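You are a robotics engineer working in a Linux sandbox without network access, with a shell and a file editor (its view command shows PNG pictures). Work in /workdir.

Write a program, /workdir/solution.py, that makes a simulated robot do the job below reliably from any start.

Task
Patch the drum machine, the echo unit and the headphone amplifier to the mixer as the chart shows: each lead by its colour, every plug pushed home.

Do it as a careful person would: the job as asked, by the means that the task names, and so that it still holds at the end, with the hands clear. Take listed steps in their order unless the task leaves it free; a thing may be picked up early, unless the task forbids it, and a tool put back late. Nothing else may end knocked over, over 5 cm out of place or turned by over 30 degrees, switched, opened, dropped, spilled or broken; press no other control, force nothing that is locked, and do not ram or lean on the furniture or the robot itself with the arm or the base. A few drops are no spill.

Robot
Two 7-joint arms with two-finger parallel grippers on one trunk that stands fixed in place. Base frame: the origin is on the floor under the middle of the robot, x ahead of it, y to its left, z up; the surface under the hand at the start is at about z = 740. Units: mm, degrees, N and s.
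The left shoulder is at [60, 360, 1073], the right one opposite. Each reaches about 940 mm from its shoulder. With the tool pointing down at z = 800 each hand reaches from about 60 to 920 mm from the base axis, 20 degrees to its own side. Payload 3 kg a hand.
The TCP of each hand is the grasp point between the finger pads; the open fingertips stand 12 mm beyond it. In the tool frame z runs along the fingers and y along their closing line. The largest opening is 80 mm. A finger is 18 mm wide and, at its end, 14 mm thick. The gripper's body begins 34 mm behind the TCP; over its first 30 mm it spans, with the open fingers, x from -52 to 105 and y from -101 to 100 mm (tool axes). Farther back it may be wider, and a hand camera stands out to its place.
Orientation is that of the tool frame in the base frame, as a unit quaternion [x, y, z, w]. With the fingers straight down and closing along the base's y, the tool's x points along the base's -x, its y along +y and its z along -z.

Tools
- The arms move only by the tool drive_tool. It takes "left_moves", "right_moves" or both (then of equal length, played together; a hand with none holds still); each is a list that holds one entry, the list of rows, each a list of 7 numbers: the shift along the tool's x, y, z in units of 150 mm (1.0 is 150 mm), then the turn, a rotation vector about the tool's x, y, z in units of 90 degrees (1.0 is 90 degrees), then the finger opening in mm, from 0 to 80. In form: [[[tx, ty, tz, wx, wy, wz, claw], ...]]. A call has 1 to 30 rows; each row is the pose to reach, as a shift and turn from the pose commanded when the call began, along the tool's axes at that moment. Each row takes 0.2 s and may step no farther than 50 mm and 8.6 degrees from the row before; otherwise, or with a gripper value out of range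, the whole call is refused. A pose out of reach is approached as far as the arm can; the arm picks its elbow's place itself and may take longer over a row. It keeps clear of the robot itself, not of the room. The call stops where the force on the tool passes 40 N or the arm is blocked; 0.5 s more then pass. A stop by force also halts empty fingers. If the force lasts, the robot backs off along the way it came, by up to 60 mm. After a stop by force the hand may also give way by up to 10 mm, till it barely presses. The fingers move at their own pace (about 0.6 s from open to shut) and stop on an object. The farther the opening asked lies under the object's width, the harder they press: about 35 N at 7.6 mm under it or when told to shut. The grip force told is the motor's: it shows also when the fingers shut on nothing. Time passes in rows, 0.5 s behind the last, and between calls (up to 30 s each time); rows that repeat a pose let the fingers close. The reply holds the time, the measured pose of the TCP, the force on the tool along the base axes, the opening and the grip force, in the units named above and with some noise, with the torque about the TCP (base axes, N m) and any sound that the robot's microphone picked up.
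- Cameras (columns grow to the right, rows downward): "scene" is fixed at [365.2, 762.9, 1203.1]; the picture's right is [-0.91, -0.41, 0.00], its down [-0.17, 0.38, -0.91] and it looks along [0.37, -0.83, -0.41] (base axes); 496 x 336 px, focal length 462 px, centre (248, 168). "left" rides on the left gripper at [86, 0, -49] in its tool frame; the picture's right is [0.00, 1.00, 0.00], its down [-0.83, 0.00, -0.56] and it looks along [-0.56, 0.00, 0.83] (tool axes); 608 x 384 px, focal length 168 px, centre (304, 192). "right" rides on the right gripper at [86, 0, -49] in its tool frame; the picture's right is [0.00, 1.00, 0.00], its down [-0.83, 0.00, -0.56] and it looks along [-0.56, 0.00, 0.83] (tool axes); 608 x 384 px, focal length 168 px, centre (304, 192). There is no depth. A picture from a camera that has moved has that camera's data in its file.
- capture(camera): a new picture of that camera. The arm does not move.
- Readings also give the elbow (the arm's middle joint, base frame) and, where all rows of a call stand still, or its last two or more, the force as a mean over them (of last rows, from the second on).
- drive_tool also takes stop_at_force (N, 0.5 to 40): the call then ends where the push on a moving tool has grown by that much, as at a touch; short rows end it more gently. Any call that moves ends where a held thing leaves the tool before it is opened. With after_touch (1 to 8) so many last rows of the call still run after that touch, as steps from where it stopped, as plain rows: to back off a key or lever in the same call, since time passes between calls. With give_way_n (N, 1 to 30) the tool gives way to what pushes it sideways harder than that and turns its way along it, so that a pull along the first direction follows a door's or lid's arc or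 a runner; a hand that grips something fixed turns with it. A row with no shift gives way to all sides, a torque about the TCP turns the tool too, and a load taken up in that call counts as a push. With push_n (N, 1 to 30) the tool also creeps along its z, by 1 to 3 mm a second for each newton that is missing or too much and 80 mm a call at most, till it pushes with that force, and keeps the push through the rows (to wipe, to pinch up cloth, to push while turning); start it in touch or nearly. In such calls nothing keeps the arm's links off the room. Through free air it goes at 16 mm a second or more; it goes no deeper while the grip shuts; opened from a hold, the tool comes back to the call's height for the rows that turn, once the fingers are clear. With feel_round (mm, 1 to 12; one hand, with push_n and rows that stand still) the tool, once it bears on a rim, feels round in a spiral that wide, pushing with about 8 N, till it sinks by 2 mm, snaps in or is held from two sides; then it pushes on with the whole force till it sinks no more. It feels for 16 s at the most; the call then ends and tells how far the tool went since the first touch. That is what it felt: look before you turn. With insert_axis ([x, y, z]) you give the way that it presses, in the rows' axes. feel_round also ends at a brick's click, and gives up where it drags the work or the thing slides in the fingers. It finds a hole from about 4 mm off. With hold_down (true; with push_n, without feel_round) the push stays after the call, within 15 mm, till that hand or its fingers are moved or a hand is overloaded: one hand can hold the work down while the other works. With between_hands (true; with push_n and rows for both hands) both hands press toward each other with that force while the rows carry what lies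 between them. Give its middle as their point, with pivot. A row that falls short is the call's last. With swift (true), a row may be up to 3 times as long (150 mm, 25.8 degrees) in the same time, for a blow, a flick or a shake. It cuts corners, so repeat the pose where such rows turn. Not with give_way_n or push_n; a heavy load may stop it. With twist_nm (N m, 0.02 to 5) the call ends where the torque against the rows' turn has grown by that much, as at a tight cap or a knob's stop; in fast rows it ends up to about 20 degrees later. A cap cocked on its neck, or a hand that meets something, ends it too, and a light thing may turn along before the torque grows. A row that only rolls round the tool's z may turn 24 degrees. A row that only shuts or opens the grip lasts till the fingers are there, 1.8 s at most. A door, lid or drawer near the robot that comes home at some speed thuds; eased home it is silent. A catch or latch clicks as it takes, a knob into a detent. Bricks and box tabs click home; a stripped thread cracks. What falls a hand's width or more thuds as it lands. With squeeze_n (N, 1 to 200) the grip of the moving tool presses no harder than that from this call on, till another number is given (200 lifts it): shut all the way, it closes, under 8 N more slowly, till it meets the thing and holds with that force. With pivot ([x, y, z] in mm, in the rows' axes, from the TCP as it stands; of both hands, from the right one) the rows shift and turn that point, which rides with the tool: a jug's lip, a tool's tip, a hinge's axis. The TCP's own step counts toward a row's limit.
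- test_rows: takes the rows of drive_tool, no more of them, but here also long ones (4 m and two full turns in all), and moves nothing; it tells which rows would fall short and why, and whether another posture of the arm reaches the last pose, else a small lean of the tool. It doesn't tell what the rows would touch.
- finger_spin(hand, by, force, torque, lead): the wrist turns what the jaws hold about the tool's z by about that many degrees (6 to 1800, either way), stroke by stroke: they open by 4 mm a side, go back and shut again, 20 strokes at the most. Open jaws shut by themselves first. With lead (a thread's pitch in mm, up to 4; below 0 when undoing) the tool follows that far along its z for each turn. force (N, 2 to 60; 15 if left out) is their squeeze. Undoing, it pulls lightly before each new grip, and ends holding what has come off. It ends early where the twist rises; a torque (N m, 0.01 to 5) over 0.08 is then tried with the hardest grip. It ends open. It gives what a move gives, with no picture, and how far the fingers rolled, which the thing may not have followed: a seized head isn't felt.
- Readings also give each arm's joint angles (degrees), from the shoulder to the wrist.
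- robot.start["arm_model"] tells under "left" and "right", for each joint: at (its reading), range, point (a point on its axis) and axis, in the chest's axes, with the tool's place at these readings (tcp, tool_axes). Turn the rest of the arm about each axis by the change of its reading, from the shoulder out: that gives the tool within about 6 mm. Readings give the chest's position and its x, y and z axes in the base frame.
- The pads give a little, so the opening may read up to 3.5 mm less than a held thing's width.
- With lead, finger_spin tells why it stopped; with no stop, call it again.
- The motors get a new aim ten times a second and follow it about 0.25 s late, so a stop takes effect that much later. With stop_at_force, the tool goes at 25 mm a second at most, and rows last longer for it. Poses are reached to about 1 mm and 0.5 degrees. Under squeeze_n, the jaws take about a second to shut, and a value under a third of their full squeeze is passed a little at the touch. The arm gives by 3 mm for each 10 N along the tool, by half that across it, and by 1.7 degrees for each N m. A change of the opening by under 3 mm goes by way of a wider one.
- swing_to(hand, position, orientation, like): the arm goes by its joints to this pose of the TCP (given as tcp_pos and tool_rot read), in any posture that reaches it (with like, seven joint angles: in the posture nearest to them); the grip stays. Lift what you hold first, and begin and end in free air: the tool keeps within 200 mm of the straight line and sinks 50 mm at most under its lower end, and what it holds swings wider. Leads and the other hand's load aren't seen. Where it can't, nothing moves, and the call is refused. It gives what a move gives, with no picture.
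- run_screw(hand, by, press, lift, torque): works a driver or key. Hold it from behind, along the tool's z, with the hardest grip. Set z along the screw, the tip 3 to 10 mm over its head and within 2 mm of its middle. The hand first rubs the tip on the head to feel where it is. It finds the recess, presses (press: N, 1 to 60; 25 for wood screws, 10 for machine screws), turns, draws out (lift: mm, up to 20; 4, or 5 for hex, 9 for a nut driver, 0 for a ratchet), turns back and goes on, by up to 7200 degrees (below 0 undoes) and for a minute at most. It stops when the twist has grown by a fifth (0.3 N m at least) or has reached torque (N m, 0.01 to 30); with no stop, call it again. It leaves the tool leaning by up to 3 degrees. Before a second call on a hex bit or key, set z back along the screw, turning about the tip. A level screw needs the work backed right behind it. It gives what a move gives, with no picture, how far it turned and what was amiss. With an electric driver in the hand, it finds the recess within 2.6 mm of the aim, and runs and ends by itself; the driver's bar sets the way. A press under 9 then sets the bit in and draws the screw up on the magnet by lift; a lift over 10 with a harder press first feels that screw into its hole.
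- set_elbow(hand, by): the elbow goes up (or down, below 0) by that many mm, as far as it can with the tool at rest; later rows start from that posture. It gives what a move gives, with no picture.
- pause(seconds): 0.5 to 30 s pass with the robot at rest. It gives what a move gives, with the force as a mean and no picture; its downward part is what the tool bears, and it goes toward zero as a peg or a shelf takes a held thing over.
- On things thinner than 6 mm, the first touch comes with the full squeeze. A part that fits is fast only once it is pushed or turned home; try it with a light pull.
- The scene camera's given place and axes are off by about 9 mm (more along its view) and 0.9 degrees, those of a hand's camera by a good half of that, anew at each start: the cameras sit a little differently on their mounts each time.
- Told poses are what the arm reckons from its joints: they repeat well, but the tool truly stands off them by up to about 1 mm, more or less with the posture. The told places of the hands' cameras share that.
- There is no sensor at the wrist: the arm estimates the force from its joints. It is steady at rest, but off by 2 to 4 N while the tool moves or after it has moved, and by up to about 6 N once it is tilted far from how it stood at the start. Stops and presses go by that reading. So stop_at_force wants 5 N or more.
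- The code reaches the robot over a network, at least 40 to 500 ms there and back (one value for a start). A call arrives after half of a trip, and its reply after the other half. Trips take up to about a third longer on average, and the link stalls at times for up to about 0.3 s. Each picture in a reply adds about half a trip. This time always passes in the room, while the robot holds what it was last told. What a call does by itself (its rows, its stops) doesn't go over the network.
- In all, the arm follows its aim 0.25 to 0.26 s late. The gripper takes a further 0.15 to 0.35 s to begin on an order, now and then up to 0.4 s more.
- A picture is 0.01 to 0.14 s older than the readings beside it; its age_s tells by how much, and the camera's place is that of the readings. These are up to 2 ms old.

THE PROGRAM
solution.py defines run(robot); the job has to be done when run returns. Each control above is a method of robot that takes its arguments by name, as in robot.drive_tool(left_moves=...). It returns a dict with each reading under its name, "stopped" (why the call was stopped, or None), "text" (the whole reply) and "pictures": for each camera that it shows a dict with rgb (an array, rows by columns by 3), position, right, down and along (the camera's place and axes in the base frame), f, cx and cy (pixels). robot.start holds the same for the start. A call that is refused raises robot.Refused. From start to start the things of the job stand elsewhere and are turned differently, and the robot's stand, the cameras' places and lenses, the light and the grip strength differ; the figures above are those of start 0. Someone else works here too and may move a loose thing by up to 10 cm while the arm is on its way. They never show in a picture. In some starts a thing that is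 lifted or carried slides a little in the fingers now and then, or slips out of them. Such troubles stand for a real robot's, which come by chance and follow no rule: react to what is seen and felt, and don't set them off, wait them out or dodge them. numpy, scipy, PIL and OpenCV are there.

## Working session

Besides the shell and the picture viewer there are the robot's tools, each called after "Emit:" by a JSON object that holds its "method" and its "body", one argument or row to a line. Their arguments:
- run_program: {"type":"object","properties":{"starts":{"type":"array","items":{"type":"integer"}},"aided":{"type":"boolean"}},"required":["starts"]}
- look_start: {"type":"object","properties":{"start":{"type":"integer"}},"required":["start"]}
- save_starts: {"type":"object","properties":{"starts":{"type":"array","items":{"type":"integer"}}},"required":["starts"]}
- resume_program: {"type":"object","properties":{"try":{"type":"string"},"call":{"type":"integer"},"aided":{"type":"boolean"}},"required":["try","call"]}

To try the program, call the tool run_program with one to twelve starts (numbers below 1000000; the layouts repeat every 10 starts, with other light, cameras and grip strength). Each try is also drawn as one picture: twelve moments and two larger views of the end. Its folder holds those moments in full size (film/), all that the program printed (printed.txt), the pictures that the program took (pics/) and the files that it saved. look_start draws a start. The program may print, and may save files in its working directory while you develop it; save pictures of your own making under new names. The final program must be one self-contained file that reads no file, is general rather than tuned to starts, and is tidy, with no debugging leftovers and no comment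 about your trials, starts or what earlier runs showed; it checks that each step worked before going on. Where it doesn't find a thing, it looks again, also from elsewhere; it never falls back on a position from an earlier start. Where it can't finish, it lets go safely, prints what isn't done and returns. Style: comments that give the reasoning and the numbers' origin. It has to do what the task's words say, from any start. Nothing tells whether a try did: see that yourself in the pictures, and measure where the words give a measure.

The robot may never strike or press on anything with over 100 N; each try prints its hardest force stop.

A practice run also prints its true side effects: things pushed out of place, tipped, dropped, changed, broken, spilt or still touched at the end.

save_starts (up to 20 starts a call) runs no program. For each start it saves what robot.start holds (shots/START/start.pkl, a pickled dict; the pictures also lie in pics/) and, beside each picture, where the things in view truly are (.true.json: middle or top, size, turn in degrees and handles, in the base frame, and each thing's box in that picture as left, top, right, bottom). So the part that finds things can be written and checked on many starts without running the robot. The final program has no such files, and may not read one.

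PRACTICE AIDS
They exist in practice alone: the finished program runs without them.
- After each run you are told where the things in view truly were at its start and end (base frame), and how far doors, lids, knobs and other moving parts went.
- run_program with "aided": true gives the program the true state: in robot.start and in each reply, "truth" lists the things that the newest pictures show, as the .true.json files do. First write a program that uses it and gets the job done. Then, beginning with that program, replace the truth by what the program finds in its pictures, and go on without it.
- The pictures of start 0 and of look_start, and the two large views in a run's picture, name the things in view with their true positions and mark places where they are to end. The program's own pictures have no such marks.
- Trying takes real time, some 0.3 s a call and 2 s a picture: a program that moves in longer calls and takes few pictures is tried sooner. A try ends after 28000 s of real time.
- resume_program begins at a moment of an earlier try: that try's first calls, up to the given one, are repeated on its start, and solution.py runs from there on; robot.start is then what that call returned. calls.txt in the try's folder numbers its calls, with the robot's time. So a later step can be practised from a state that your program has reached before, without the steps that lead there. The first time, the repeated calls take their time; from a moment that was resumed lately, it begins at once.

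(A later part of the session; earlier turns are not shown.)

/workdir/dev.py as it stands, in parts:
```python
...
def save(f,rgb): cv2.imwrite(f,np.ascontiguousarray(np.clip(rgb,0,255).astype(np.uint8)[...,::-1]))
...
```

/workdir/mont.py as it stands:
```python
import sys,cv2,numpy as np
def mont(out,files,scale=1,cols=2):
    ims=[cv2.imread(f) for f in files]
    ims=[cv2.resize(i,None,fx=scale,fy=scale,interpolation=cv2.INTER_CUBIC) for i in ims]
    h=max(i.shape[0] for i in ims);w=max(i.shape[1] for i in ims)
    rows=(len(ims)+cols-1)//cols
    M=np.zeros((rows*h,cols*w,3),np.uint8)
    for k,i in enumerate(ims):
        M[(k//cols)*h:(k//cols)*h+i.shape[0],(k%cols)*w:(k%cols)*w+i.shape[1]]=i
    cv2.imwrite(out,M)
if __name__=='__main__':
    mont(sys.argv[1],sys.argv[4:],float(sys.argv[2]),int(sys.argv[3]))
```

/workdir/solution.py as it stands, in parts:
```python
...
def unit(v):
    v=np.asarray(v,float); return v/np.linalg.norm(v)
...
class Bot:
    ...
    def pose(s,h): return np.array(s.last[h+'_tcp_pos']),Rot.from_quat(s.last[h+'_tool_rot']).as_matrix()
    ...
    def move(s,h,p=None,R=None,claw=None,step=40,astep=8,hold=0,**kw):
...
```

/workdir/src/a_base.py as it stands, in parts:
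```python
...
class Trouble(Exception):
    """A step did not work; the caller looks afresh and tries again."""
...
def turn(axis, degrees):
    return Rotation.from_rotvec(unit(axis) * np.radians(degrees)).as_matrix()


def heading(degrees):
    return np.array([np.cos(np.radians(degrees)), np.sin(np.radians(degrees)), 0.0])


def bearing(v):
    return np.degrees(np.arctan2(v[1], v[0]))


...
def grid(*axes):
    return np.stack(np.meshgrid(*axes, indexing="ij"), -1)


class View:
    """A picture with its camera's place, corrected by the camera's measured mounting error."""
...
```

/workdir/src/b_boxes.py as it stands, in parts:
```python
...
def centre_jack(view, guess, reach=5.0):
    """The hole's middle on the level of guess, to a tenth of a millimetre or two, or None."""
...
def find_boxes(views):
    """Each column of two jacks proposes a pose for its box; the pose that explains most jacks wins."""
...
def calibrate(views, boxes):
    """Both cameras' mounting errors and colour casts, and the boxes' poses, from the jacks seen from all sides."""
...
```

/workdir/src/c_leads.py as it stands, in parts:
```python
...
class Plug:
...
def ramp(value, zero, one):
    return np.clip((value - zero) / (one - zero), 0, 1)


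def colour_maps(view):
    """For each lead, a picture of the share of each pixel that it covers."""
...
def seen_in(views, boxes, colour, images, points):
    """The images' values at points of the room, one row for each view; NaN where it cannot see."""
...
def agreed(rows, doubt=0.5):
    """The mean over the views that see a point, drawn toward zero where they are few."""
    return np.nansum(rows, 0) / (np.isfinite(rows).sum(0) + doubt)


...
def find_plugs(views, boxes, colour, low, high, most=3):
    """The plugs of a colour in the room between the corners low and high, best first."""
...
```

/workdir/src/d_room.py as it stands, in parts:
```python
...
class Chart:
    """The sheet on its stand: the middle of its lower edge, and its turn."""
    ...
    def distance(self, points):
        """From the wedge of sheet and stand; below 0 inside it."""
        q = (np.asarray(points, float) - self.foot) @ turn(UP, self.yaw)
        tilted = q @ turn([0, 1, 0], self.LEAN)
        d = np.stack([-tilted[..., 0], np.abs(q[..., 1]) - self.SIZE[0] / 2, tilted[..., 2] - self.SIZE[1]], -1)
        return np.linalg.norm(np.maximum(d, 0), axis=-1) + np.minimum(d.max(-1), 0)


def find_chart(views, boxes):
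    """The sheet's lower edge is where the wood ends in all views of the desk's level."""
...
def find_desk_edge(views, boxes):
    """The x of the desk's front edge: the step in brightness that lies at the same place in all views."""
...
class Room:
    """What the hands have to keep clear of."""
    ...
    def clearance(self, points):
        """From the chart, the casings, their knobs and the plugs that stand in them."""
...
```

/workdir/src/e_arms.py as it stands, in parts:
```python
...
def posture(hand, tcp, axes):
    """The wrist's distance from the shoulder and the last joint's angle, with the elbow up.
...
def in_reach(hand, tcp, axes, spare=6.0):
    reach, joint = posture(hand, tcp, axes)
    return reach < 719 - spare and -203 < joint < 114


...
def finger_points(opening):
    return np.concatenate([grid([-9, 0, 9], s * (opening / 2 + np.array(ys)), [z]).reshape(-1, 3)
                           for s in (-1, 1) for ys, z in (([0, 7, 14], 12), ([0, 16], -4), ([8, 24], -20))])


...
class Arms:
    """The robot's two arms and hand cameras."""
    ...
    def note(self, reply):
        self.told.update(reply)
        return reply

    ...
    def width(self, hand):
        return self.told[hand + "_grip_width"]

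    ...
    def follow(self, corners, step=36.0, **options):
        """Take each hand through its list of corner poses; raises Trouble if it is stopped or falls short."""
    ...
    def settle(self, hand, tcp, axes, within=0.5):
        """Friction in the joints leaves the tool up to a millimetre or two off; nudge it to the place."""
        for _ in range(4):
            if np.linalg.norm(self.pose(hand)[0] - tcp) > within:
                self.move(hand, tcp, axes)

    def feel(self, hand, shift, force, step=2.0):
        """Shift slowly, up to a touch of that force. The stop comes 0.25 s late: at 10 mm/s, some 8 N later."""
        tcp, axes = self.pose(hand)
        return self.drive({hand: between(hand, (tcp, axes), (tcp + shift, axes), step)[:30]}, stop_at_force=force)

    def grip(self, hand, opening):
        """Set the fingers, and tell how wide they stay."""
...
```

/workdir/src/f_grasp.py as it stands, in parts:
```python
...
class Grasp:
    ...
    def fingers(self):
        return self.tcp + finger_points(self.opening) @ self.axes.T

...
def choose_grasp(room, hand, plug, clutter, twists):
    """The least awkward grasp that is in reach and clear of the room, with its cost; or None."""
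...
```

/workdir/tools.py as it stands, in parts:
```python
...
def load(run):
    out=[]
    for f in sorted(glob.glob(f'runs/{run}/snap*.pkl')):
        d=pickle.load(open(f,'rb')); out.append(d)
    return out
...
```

```bash
cd /workdir
cat > src/g_job.py <<'E'


# ---------------------------------------------------------------- the job

# The chart, back row of jacks first: the hand leans over the front row to reach it.
PATCH = {
    "red": (("drum machine", "KICK"), ("mixer", "CH 1")),
    "yellow": (("drum machine", "HAT"), ("mixer", "CH 3")),
    "blue": (("echo unit", "IN"), ("mixer", "SEND")),
    "pink": (("headphone amp", "LEFT"), ("mixer", "LEFT")),
    "green": (("drum machine", "TOM"), ("mixer", "CH 4")),
    "orange": (("drum machine", "SNARE"), ("mixer", "CH 2")),
    "purple": (("echo unit", "OUT"), ("mixer", "RETURN")),
    "black": (("headphone amp", "RIGHT"), ("mixer", "RIGHT")),
}

# Poses (x, y, z, yaw, pitch, roll) for the left and the right hand that show the desk from many sides.
SURVEY = [
    ((680, 260, 900, 0, 15, 0), (680, -240, 900, 0, 15, 0)),
    ((690, 90, 900, 0, 15, 0), (690, -420, 900, 0, 15, 0)),
    ((790, 240, 900, 0, 0, 0), (790, -260, 900, 0, 0, 0)),
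    ((720, 150, 880, -80, 10, 0), (720, -330, 880, 80, 10, 0)),
    ((700, 230, 920, 60, 10, -15), (700, -300, 920, -60, 10, 15)),
    ((640, 150, 860, 0, -15, 0), (640, -300, 860, 0, -15, 0)),
    ((740, 30, 930, 0, 0, 0), (740, -450, 930, 0, 0, 0)),
    ((740, 350, 930, 0, 0, 0), (740, -130, 930, 0, 0, 0)),
]
CRUISE = DESK + 240.0  # over the loops of plugged leads
LEAN = 22.0            # of the hand as it plugs in: the cable passes the palm, the camera clears the knobs
HOLD = 19.0            # from the barrel's face back to the TCP: the fingertips end 4.5 mm over the panel
TIP_UP = 12.0          # of a plug that is handed over


def within_reach(hand, tcp, axes):
    """The pose, drawn toward the shoulder as far as need be."""
    tcp = np.array(tcp, float)
    while posture(hand, tcp, axes)[0] > 710:
        tcp += 5 * unit([60 - tcp[0], 360 * SIDE[hand] - tcp[1], 0])
    return tcp, axes


class Job:
    def __init__(self, robot):
        self.arms = Arms(robot)
        self.room = None

    # ------------------------------------------------------------ getting about

    def route(self, hand, tcp, axes, height=CRUISE):
        """Up, across and down."""
        here, now = self.arms.pose(hand)
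        corners = [within_reach(hand, [*here[:2], max(here[2], height)], now),
                   within_reach(hand, [*tcp[:2], max(tcp[2], height)], axes)]
        return corners + [(np.array(tcp, float), axes)]

    def travel(self, hand, tcp, axes, height=CRUISE):
        self.arms.follow({hand: self.route(hand, tcp, axes, height)})

    def parking(self, hand):
        return self.route(hand, [480.0, 450 * SIDE[hand], 1080.0], tool(0))

    def park(self, hand):
        self.arms.follow({hand: self.parking(hand)})

    # ------------------------------------------------------------ looking

    def survey(self):
        views = []
        for poses in SURVEY:
            self.arms.follow({hand: [(np.array(p[:3], float), tool(*p[3:]))] for hand, p in zip(HANDS, poses)})
            views += [self.arms.look(hand) for hand in HANDS]
        boxes = find_boxes([views[2], views[1]])
        if len(boxes) < len(PANELS):
            boxes = {**find_boxes([views[i] for i in (0, 3, 12, 13, 15)]), **boxes}
        if len(boxes) < len(PANELS):
            raise Trouble("not all four boxes were found")
        self.arms.mounts, self.arms.whites, boxes = calibrate(views, boxes)
        for view in views:
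            view.white = self.arms.whites[view.hand]
        chart = find_chart([views[i] for i in (2, 3, 4, 5, 12, 15)], boxes)
        if chart is None:
            raise Trouble("the chart was not found")
        self.room = Room(boxes, chart, find_desk_edge([views[i] for i in (0, 1, 2, 3, 10, 11)], boxes))
        self.arms.follow({hand: self.parking(hand) for hand in HANDS})

    def loose_plugs(self, views, colour, low, high):
        plugs = find_plugs(views, self.room.boxes, colour, low, high)
        return [p for p in plugs if self.room.chart.distance(p.middle) > 3
                and all(np.linalg.norm(p.middle - self.room.jack(key) - BARREL * UP) > 22 for key in self.room.plugged)]

    def scan(self, hand, colour, ys):
        """Look down at the desk from these places along it."""
        views = []
        for y in ys:
            self.travel(hand, *within_reach(hand, [790.0, y, DESK + 180], tool(0)), DESK + 180 if views else CRUISE)
            views.append(self.arms.look(hand))
        plugs = self.loose_plugs(views, colour, (self.room.edge, min(ys) - 140, LYING), (980, max(ys) + 140, LYING + 20))
        return plugs, views

    def clutter(self, views, colour):
        """A measure of how much of other leads lies where a grasp's fingers come down and close."""
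        others = [np.max([m for name, m in colour_maps(v).items() if name != colour], 0) for v in views]

        def measure(grasp):
            ys = np.arange(9, grasp.opening / 2 + 16, 3)
            points = grasp.tcp + grid([-8, -3, 3, 8], np.append(ys, -ys), [12]).reshape(-1, 3) @ grasp.axes.T
            points[:, 2] = DESK + 4
            return np.sort(ramp(agreed(seen_in(views, self.room.boxes, None, others, points)), 0.3, 0.8))[-8:].mean()
        return measure

    # ------------------------------------------------------------ taking a plug from the desk

    def rake(self, hand, plug):
        """Draw a plug that lies too far off toward the robot, with the shut fingers held aslant."""
        arms = self.arms
        across = unit(np.cross(UP, plug.axis))
        across *= np.sign(across[0])
        for pitch in (15, 22, 30, 38):
            axes = tool(bearing(across) + 180, pitch)
            start = plug.at(-4) + 22 * across - 12 * axes[:, 2]
            start[2] = DESK + 2.0 - (finger_points(0) @ axes.T)[:, 2].min()
            if in_reach(hand, start, axes) and self.room.clearance(start + BODY_POINTS @ axes.T).min() > 5:
                break
        else:
            raise Trouble("a plug lies out of reach")
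        way = np.clip(np.linalg.norm(plug.middle[:2] - [60, 360 * SIDE[hand]]) - 765, 35, 110) + 12
        arms.opening[hand] = 0.0
        self.travel(hand, start + 25 * UP, axes)
        arms.feel(hand, start - arms.pose(hand)[0], 12)
        arms.move(hand, start - way * across, axes, step=8)
        arms.move(hand, start - (way - 8) * across + 40 * UP, axes)

    def take(self, hand, colour, ys):
        """Grip a loose plug of this colour by its barrel; returns the grasp, or None if it only raked."""
        arms = self.arms
        arms.opening[hand] = 80.0
        plugs, views = self.scan(hand, colour, ys)
        if not plugs:
            raise Trouble(f"no loose {colour} plug in sight")
        twists = (0, 8, -8, 16, -16, 24, -24)
        clutter = self.clutter(views, colour)
        plans = [choose_grasp(self.room, hand, plug, clutter, twists) for plug in plugs]
        plans = [(cost + 8 * (1 - grasp.plug.score), grasp) for cost, grasp in filter(None, plans)]
        if not plans:
            self.rake(hand, min(plugs, key=lambda p: np.linalg.norm(p.middle[:2] - [60, 360 * SIDE[hand]])))
            return None
        grasp = min(plans, key=lambda plan: plan[0])[1]
        arms.opening[hand] = grasp.opening
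        self.travel(hand, *within_reach(hand, grasp.tcp - 105 * grasp.axes[:, 2], grasp.axes))
        views = [arms.look(hand)]
        arms.move(hand, grasp.tcp - 42 * grasp.axes[:, 2])
        views.append(arms.look(hand))
        plugs = self.loose_plugs(views, colour, grasp.plug.middle - [18, 18, 0], grasp.plug.middle + [18, 18, 10])
        plan = plugs and choose_grasp(self.room, hand, plugs[0], clutter, twists)
        if not plan:
            raise Trouble(f"the {colour} plug is not as it seemed from afar")
        grasp = plan[1]
        arms.opening[hand] = grasp.opening
        arms.follow({hand: [(grasp.tcp - back * grasp.axes[:, 2], grasp.axes) for back in (30, 14)]}, step=12)
        arms.feel(hand, grasp.tcp - arms.pose(hand)[0], 12)
        if not 9.3 < arms.grip(hand, 0) < 12.8:
            raise Trouble(f"the fingers shut to {arms.width(hand):.1f} mm, not on the {colour} barrel")
        return grasp

    # ------------------------------------------------------------ turning it in the hand

    def regrip(self, hand, grasp, place):
        """A plug from the desk lies across the fingers. The other hand holds its pin while this one
        comes again from behind. The pin is turned a quarter in between, so that each hand's closing
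        centres it in one direction."""
        arms, helper, side = self.arms, OTHER[hand], SIDE[hand]
        yaw = -104 * side
        holding = tool(yaw, 90 - TIP_UP)
        plug = Plug(place, -holding[:, 2])
        showing = tool(yaw, -90 - TIP_UP - np.degrees(np.arctan2(grasp.axis[0], grasp.axis[2])))
        shown = place - showing @ grasp.middle
        arms.opening[helper] = 30.0
        here, now = arms.pose(hand)
        arms.move(hand, here + 25 * UP, step=12)
        arms.follow({hand: [within_reach(hand, here + 110 * UP, now), (shown, now), (shown, showing)]})
        arms.follow({helper: [(plug.at(150), holding), (plug.at(80), holding)]})
        plug = Plug(arms.pose(hand)[0] + arms.pose(hand)[1] @ grasp.middle, plug.axis)
        self.mark("shown", hand, helper)
        for gap in (2.5, 6.0):
            arms.move(helper, plug.at(BARREL + 12 + gap), holding, step=14)
            arms.settle(helper, plug.at(BARREL + 12 + gap), holding)
            if arms.grip(helper, 0) < 6:
                break
            arms.grip(helper, 30)
        if not 1.2 < arms.width(helper) < 6:
            raise Trouble("the second hand missed the pin")
        arms.grip(hand, 34)
        self.mark("vise", hand, helper)
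        taking = tool(yaw + 180, 90 + TIP_UP - LEAN)
        clear = plug.at(-95) + 110 * UP
        turned = holding @ turn(UP, -90 * side)
        vise = arms.pose(helper)[0]
        arms.follow({hand: [(shown - 45 * showing[:, 2], showing), (clear, showing), within_reach(hand, clear, taking)]})
        arms.move(helper, vise, turned)
        tcp = arms.pose(helper)[0] - (12 + gap + HOLD) * plug.axis
        arms.follow({hand: [(tcp + 40 * taking[:, 0] - 35 * taking[:, 2], taking)]})
        self.mark("behind", hand, helper)
        arms.move(hand, tcp, taking, step=10)
        arms.settle(hand, tcp, taking)
        if not 9.3 < arms.grip(hand, 0) < 12.8:
            raise Trouble("the plug was not taken back")
        arms.grip(helper, 30)
        self.mark("retaken", hand, helper)
        arms.move(helper, vise + 60 * plug.axis)
        self.mark("free", hand, helper)
        arms.follow({helper: [(vise + 150 * plug.axis, turned)] + self.parking(helper)[-1:]})

    # ------------------------------------------------------------ plugging in

    def insert(self, hand, key, lay=None):
        """Push the held plug home. lay: where the lead's free end is to come down on the way."""
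        arms, box = self.arms, self.room.boxes[key[0]]
        axes = tool(box.yaw, -LEAN)
        ahead = heading(box.yaw)
        jack = self.room.jack(key)
        over = (HOLD + PIN + 22) * UP
        here = arms.pose(hand)[0]
        if lay is not None:
            corners = [([*lay[:2], here[2]], axes), ([*lay[:2], DESK + 240], axes)]
        else:
            corners = [([*(jack - 30 * ahead)[:2], here[2] - 30], axes)]
        corners += [(jack + over + 25 * UP - 30 * ahead, axes), (jack + over, axes)]
        arms.follow({hand: [within_reach(hand, *pose) for pose in corners]}, step=24)
        self.mark("hover", hand)
        hole = centre_jack(arms.look(hand), jack, 7.0)
        if hole is None:
            raise Trouble(f"{key[1]} of the {key[0]} is not where it was")
        start = hole + (HOLD + PIN + 4) * UP
        arms.move(hand, start, axes, step=10)
        arms.settle(hand, start, axes, 0.4)
        self.mark("aim", hand)
        reply = arms.feel(hand, -(PIN + 12) * UP, 18)
        print(key, "hole", hole - jack, "depth", arms.pose(hand)[0] - hole - HOLD * UP, reply["stopped"], "snap" in reply["text"])
        self.mark("pushed", hand)
        if "snap" not in reply["text"]:
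            raise Trouble("the plug did not go in")

    def let_go(self, hand):
        arms = self.arms
        tcp, axes = arms.pose(hand)
        arms.grip(hand, 20)
        arms.move(hand, tcp - 30 * axes[:, 2], step=10)
        arms.move(hand, tcp - 130 * axes[:, 2])

    def mark(self, *args):
        pass

    def patch(self, colour):
        outer, inner = PATCH[colour]
        side = np.sign(self.room.jack(outer)[1] - self.room.jack(inner)[1])
        hand = "left" if side > 0 else "right"
        for key in (outer, inner):
            first = self.room.jack(outer)
            grasp = None
            while grasp is None:
                ys = first[1] + side * (np.array([230, 80, -70]) if key == outer else np.array([230, 120]))
                grasp = self.take(hand, colour, ys)
            if key == outer:
                self.regrip(hand, grasp, np.array([700.0, 280 * side, DESK + 350]))
                self.insert(hand, key, first + [0, side * 210, 0])
            else:
                self.regrip(hand, grasp, np.array([min(first[0], 700), np.clip(first[1] - side * 70, -310, 310), DESK + 290]))
                self.insert(hand, key)
            self.room.plugged[key] = colour
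            self.let_go(hand)
            self.mark("left", hand)
        self.park(hand)


def run(robot):
    job = Job(robot)
    job.survey()
    for colour in PATCH:
        job.patch(colour)
E
cat > z_dev.py <<'E'


# ======== development hooks
import pickle, time, traceback
np.set_printoptions(precision=1, suppress=True, linewidth=200)
N = [0]
_look = Arms.look
def dump(name, obj):
    pickle.dump(obj, open(name, "wb"))
def vstate(v):
    return dict(rgb=v.rgb.astype(np.uint8), f=v.f, centre=v.centre, told_eye=v.told_eye, told_axes=v.told_axes, hand=v.hand, tcp=v.tcp,
                tool=v.tool, opening=v.opening, white=v.white, eye=v.eye, axes=v.axes)
def look(self, hand, tag=""):
    v = _look(self, hand); N[0] += 1
    import sys
    tag = tag or sys._getframe(1).f_code.co_name.strip("<>")
    v.truth = self.told.get("truth"); v.name = f"v{N[0]:03d}_{hand[0]}_{tag}"
    dump(v.name + ".pkl", dict(vstate(v), truth=v.truth, told={k: x for k, x in self.told.items() if k not in ("pictures", "arm_model", "truth", "text")}))
    return v
Arms.look = look
def mark(self, tag, *hands):
    if tag not in MARKS: return
    for h in hands:
        v = self.arms.look(h, tag)
        near = [t for t in (v.truth or []) if "jack plug" in t["name"] and np.linalg.norm(np.array(t["centre"]) - v.tcp) < 60]
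        print(f"  [{v.name} t={self.arms.told['t']:.0f} w={self.arms.width(h):.1f} F={self.arms.told[h + '_ft_force']}]", *[((np.array(t["centre"]) - v.tcp) @ v.tool, t["yaw"], t["tilt"]) for t in near])
    if tag in SCENES:
        p = self.arms.note(self.arms.robot.capture(camera="scene"))["pictures"]["scene"]
        cv2.imwrite(f"s{N[0]:03d}_{tag}.png", np.asarray(p["rgb"])[..., ::-1])
Job.mark = mark
def saveroom(job):
    r = job.room
    dump("room.pkl", dict(boxes={n: (b.middle, b.yaw) for n, b in r.boxes.items()}, chart=(r.chart.foot, r.chart.yaw), edge=r.edge, mounts=job.arms.mounts, whites=job.arms.whites))
E
cat > exp.py <<'E'
MARKS = "shown vise behind retaken free hover aim pushed left".split(); SCENES = "shown behind retaken hover left".split()
def run(robot):
    job = Job(robot); job.survey(); saveroom(job)
    for colour in ("red", "yellow"):
        job.patch(colour)
E
cat > build.sh <<'E'
#!/bin/bash
cd /workdir
if [ "$1" = dev ]; then cat src/*.py z_dev.py exp.py > solution.py; else cat src/*.py > solution.py; fi
python -m py_compile solution.py && wc -l solution.py
E
chmod +x build.sh; ./build.sh dev
```

```text
1074 solution.py
```

Emit:
{"method": "run_program", "body": {
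  "starts": [8],
  "aided": true
}}

```text
start 8: the program crashed; ended at 359 s after 223 calls; force stops 0; side effects: none; picture: runs/012_start8/film.png
truly, at the start (base frame, mm): red patch lead middle [730.0, 147.0, 743.0]; red jack plug middle [717.0, 316.0, 746.0], turned -166.0 degrees; red jack plug middle [742.0, -21.0, 746.0], turned 6.0 degrees; orange patch lead middle [807.0, 110.0, 744.0]; orange jack plug middle [804.0, 279.0, 746.0], turned -89.0 degrees; orange jack plug middle [811.0, -59.0, 746.0], turned -165.0 degrees; yellow patch lead middle [808.0, 192.0, 743.0]; yellow jack plug middle [785.0, 360.0, 746.0], turned -171.0 degrees; yellow jack plug middle [831.0, 25.0, 746.0], turned -41.0 degrees; green patch lead middle [855.0, 102.0, 743.0]; green jack plug middle [855.0, 271.0, 746.0], turned -177.0 degrees; green jack plug middle [855.0, -67.0, 746.0], turned 180.0 degrees; blue patch lead middle [746.0, -341.0, 743.0]; blue jack plug middle [763.0, -173.0, 746.0], turned -6.0 degrees; blue jack plug middle [728.0, -509.0, 746.0], turned -28.0 degrees; purple patch lead middle [793.0, -382.0, 743.0]
truly, at the end (base frame, mm): red patch lead middle [724.0, 35.0, 841.0]; red jack plug middle [683.0, 114.0, 796.0], turned -94.0 degrees; red jack plug middle [685.0, -5.0, 801.0], turned 91.0 degrees; orange patch lead middle [804.0, 113.0, 743.0]; orange jack plug middle [805.0, 281.0, 746.0], turned -81.0 degrees; orange jack plug middle [811.0, -55.0, 746.0], turned -20.0 degrees; yellow patch lead middle [750.0, 104.0, 790.0]; yellow jack plug middle [680.0, 72.0, 796.0], turned -95.0 degrees; yellow jack plug middle [734.0, 224.0, 746.0], turned -138.0 degrees; green patch lead middle [855.0, 102.0, 743.0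]; green jack plug middle [855.0, 271.0, 746.0], turned -177.0 degrees; green jack plug middle [855.0, -67.0, 746.0], turned 180.0 degrees; blue patch lead middle [746.0, -341.0, 743.0]; blue jack plug middle [763.0, -173.0, 746.0], turned -6.0 degrees; blue jack plug middle [728.0, -509.0, 746.0], turned -28.0 degrees; purple patch lead middle [793.0, -382.0, 743.0]
hand): the force on the tool changed by as much as was asked; the commanded pose now lies on the row's line, as far along as the tool got True
  [v054_l_pushed t=242 w=11.2 F=[0.6, -0.2, 0.5]] (array([ 3.3, -0.5,  9.7]), 91.0, 3)
  [v055_l_left t=246 w=20.2 F=[1.0, -0.1, -1.1]]
  [v061_l_shown t=293 w=11.2 F=[0.3, 0.2, 0.3]] (array([-1.9,  0.6,  7.4]), -107.0, 103)
  [v062_r_shown t=293 w=30.5 F=[0.0, -0.6, 0.7]]
  [v063_l_vise t=300 w=34.2 F=[-0.5, -0.8, 0.5]] (array([-2.2, -0.1,  7.1]), -107.0, 103)
  [v064_r_vise t=300 w=2.5 F=[-2.1, -2.3, 2.2]] (array([-0. , -0.2, 24.3]), -107.0, 103)
  [v065_l_behind t=313 w=34.2 F=[0.2, 1.4, 1.9]] (array([-37.3,  -0.3,  43.5]), -16.0, 103)
  [v066_r_behind t=313 w=2.5 F=[-0.1, 0.1, -0.2]] (array([ 0.2, -0.6, 23.9]), -16.0, 103)
  [v067_l_retaken t=320 w=11.5 F=[-0.3, 1.1, 2.2]] (array([2.8, 0.6, 8.9]), -14.0, 103)
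  [v068_r_retaken t=320 w=29.7 F=[0.0, -0.9, 1.6]] (array([ 0.2, -0.4, 24.7]), -14.0, 103)
  [v069_l_free t=322 w=11.5 F=[-0.2, 0.7, 3.0]] (array([2.6, 0.5, 8.7]), -14.0, 103)
  [v070_r_free t=322 w=29.7 F=[-0.3, 0.0, 0.9]]
  [v071_l_hover t=336 w=11.5 F=[0.7, 0.9, 0.6]] (array([ 2.8, -0.7,  8.5]), -95.0, 1)
  [v073_l_aim t=342 w=11.5 F=[0.8, 0.2, -0.7]] (array([10.3, 41.6, 26.6]), -94.0, 0) (array([ 2.9, -0.6,  8. ]), -95.0, 2)
('drum machine', 'HAT') hole [-0.1  2.4  0. ] depth [ 0.3  0.4 -0.4] stopped in row 14 (left hand): the force on the tool changed by as much as was asked; the commanded pose now lies on the row's line, as far along as the tool got True
  [v074_l_pushed t=346 w=11.5 F=[1.1, 1.4, 2.8]] (array([ 3.4, 41. ,  7.9]), -94.0, 0) (array([ 2.4, -1.1,  8.3]), -95.0, 2)
  [v075_l_left t=352 w=20.4 F=[0.6, -1.2, -0.8]]
Traceback (most recent call last):
  File "solution.py", line 1074, in run
    job.patch(colour)
    ~~~~~~~~~^^^^^^^^
  File "solution.py", line 1019, in patch
    grasp = self.take(hand, colour, ys)
  File "solution.py", line 902, in take
    self.rake(hand, min(plugs, key=lambda p: np.linalg.norm(p.middle[:2] - [60, 360 * SIDE[hand]])))
    ~~~~~~~~~^^^^^^^^^^^^^^^^^^^^^^^^^^^^^^^^^^^^^^^^^^^^^^^^^^^^^^^^^^^^^^^^^^^^^^^^^^^^^^^^^^^^^^^
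  File "solution.py", line 882, in rake
    raise Trouble("a plug lies out of reach")
<run_path>.Trouble: a plug lies out of reach
```

```bash
cd /workdir; cut -c1-200 runs/012_start8/printed.txt | head -42; cd runs/012_start8; python ../../mont.py ../../v/a.png 0.8 4 $(ls s0*.png | sed -n 1,16p)
```

```text
  [v022_l_shown t=78 w=11.2 F=[0.9, -0.4, -0.5]] (array([-2.6,  0.7,  7.4]), -104.0, 102)
  [v023_r_shown t=78 w=30.5 F=[0.3, -2.5, 0.1]]
  [v024_l_vise t=88 w=34.2 F=[1.2, -0.3, 0.6]] (array([-3.1, -0.2,  8.3]), -104.0, 102)
  [v025_r_vise t=88 w=2.5 F=[0.0, -1.2, -0.3]] (array([-1. , -0.4, 23.6]), -104.0, 102)
  [v026_l_behind t=102 w=34.2 F=[0.5, 0.6, 2.2]] (array([-36.3,  -1. ,  44.3]), -14.0, 103)
  [v027_r_behind t=102 w=2.5 F=[-0.9, -2.1, -0.4]] (array([-0.2, -0.2, 23.6]), -14.0, 103)
  [v028_l_retaken t=108 w=11.5 F=[0.2, 1.7, 1.9]] (array([ 3.3, -0.8,  9.2]), -15.0, 103)
  [v029_r_retaken t=108 w=29.7 F=[-0.3, -1.4, 0.1]] (array([-1.1, -0.5, 23.8]), -15.0, 103)
  [v030_l_free t=111 w=11.5 F=[0.7, 1.1, 0.4]] (array([ 2.2, -0.5,  8.7]), -15.0, 103)
  [v031_r_free t=111 w=29.7 F=[-1.6, -1.9, 2.0]]
  [v032_l_hover t=124 w=11.5 F=[-0.5, -0.4, 0.8]] (array([ 2.3, -0.3,  8.5]), -95.0, 1)
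  [v034_l_aim t=131 w=11.5 F=[0.4, 0.5, -1.1]] (array([ 1.9, -0.6,  8.8]), -94.0, 0)
('drum machine', 'KICK') hole [-1.1  2.5  0. ] depth [-0.6  0.4 -0.4] None True
  [v035_l_pushed t=134 w=11.5 F=[-5.0, 2.4, 15.9]] (array([ 1.7, -0.9,  8.6]), -94.0, 0)
  [v036_l_left t=140 w=20.4 F=[0.7, 0.0, -0.5]]
  [v041_l_shown t=179 w=10.9 F=[1.1, -1.0, -0.4]] (array([-3.8,  0.2,  8.7]), 60.0, 104)
  [v042_r_shown t=179 w=29.7 F=[0.7, -1.5, 2.2]]
  [v043_l_vise t=198 w=33.9 F=[1.5, -0.1, -0.1]] (array([-4.1, -0.6,  8.7]), 61.0, 104)
  [v044_r_vise t=198 w=2.5 F=[-0.1, -1.8, 1.8]] (array([ 0.1, -0.5, 26.2]), 61.0, 104)
  [v045_l_behind t=211 w=33.9 F=[0.0, 0.5, 1.4]] (array([-35.7,   0.2,  45. ]), 163.0, 102)
  [v046_r_behind t=211 w=2.5 F=[-1.2, 0.1, 1.7]] (array([ 0.5,  0.3, 26.1]), 163.0, 102)
  [v047_l_retaken t=220 w=11.2 F=[0.1, 0.6, 1.2]] (array([ 4.1,  0. , 10.7]), 165.0, 102)
  [v048_r_retaken t=220 w=30.5 F=[-2.2, 0.2, 2.2]] (array([-0.8, -1.1, 25.5]), 165.0, 102)
  [v049_l_free t=222 w=11.2 F=[0.2, 1.4, 1.4]] (array([ 3.3,  0.1, 10.7]), 165.0, 102)
  [v050_r_free t=222 w=30.5 F=[2.0, 0.5, 0.8]]
  [v051_l_hover t=233 w=11.2 F=[-0.5, 0.9, -0.1]] (array([ 3.7, -1.4,  9.5]), 92.0, 1)
  [v053_l_aim t=237 w=11.2 F=[-0.4, -0.8, -0.1]] (array([ 3. , -0.5,  9.2]), 92.0, 1)
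('mixer', 'CH 1') hole [0.4 0.1 0. ] depth [0.1 0.1 1.5] stopped in row 14 (left hand): the force on the tool changed by as much as was asked; the commanded pose now lies on the row's line, as far alo
  [v054_l_pushed t=242 w=11.2 F=[0.6, -0.2, 0.5]] (array([ 3.3, -0.5,  9.7]), 91.0, 3)
  [v055_l_left t=246 w=20.2 F=[1.0, -0.1, -1.1]]
  [v061_l_shown t=293 w=11.2 F=[0.3, 0.2, 0.3]] (array([-1.9,  0.6,  7.4]), -107.0, 103)
  [v062_r_shown t=293 w=30.5 F=[0.0, -0.6, 0.7]]
  [v063_l_vise t=300 w=34.2 F=[-0.5, -0.8, 0.5]] (array([-2.2, -0.1,  7.1]), -107.0, 103)
  [v064_r_vise t=300 w=2.5 F=[-2.1, -2.3, 2.2]] (array([-0. , -0.2, 24.3]), -107.0, 103)
  [v065_l_behind t=313 w=34.2 F=[0.2, 1.4, 1.9]] (array([-37.3,  -0.3,  43.5]), -16.0, 103)
  [v066_r_behind t=313 w=2.5 F=[-0.1, 0.1, -0.2]] (array([ 0.2, -0.6, 23.9]), -16.0, 103)
  [v067_l_retaken t=320 w=11.5 F=[-0.3, 1.1, 2.2]] (array([2.8, 0.6, 8.9]), -14.0, 103)
  [v068_r_retaken t=320 w=29.7 F=[0.0, -0.9, 1.6]] (array([ 0.2, -0.4, 24.7]), -14.0, 103)
  [v069_l_free t=322 w=11.5 F=[-0.2, 0.7, 3.0]] (array([2.6, 0.5, 8.7]), -14.0, 103)
  [v070_r_free t=322 w=29.7 F=[-0.3, 0.0, 0.9]]
  [v071_l_hover t=336 w=11.5 F=[0.7, 0.9, 0.6]] (array([ 2.8, -0.7,  8.5]), -95.0, 1)
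  [v073_l_aim t=342 w=11.5 F=[0.8, 0.2, -0.7]] (array([10.3, 41.6, 26.6]), -94.0, 0) (array([ 2.9, -0.6,  8. ]), -95.0, 2)
```

View /workdir/v/a.png

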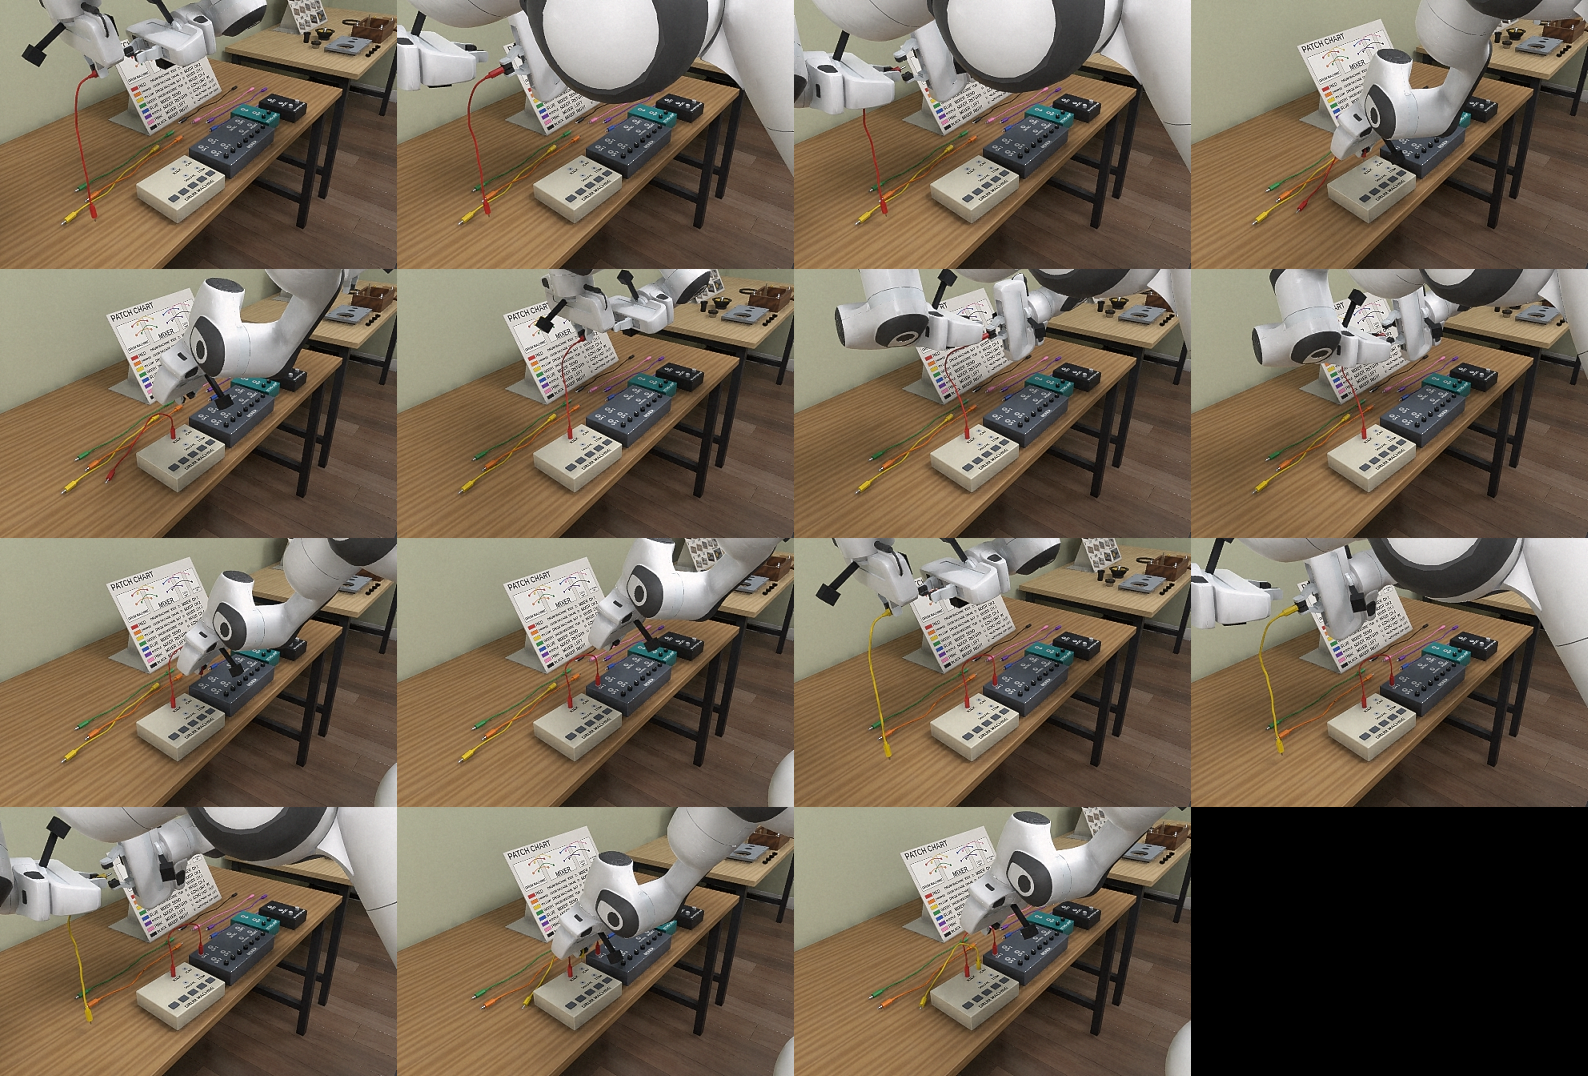

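```bash
cd /workdir; cat >> dev.py <<'E'
def lv(run,pat):
    out=[]
    for f in sorted(glob.glob(glob.glob(f'runs/{run}*')[0]+f'/{pat}*.pkl')):
        d=pickle.load(open(f,'rb')); v=View.__new__(View); v.__dict__.update(d); v.rgb=v.rgb.astype(np.float32); v.grey=v.rgb.mean(2); v.cache={}; v.name=f.split('/')[-1][:-4]; out.append(v)
    return out
def lroom(run):
    d=pickle.load(open(glob.glob(f'runs/{run}*')[0]+'/room.pkl','rb'))
    R=Room({n:Box(n,*p) for n,p in d['boxes'].items()},Chart(*d['chart']),d['edge']); R.mounts=d['mounts']; return R
def sheet(ims,cols,f='v/a.png',scale=1.):
    ims=[cv2.resize(np.ascontiguousarray(i,np.float32),None,fx=scale,fy=scale,interpolation=cv2.INTER_CUBIC if scale>1 else cv2.INTER_AREA) for i in ims]
    ims+=[np.zeros_like(ims[0])]*(-len(ims)%cols)
    save(f,np.concatenate([np.concatenate(ims[i:i+cols],1) for i in range(0,len(ims),cols)],0))
E
cat > sv.py <<'E'
# sv.py run cols scale [x0,y0,x1,y1] numbers...
exec(open('dev.py').read())
import sys
run,cols,scale=sys.argv[1],int(sys.argv[2]),float(sys.argv[3]); a=sys.argv[4:]; box=(0,0,608,384)
if ',' in a[0]: box=tuple(map(int,a[0].split(','))); a=a[1:]
ims=[]
for n in a:
    for v in lv(run,f'v{int(n):03d}' if n.isdigit() else 'v*'+n):
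        im=v.rgb[box[1]:box[3],box[0]:box[2]].copy(); cv2.putText(im,v.name[1:],(2,12),0,0.45,(255,255,0),1); ims.append(im)
sheet(ims,cols,scale=scale)
E
python sv.py 012 4 1.4 164,60,444,320 20 21 22 23 25 28 31 32 33 34 35 36
```

```text
(no output)
```

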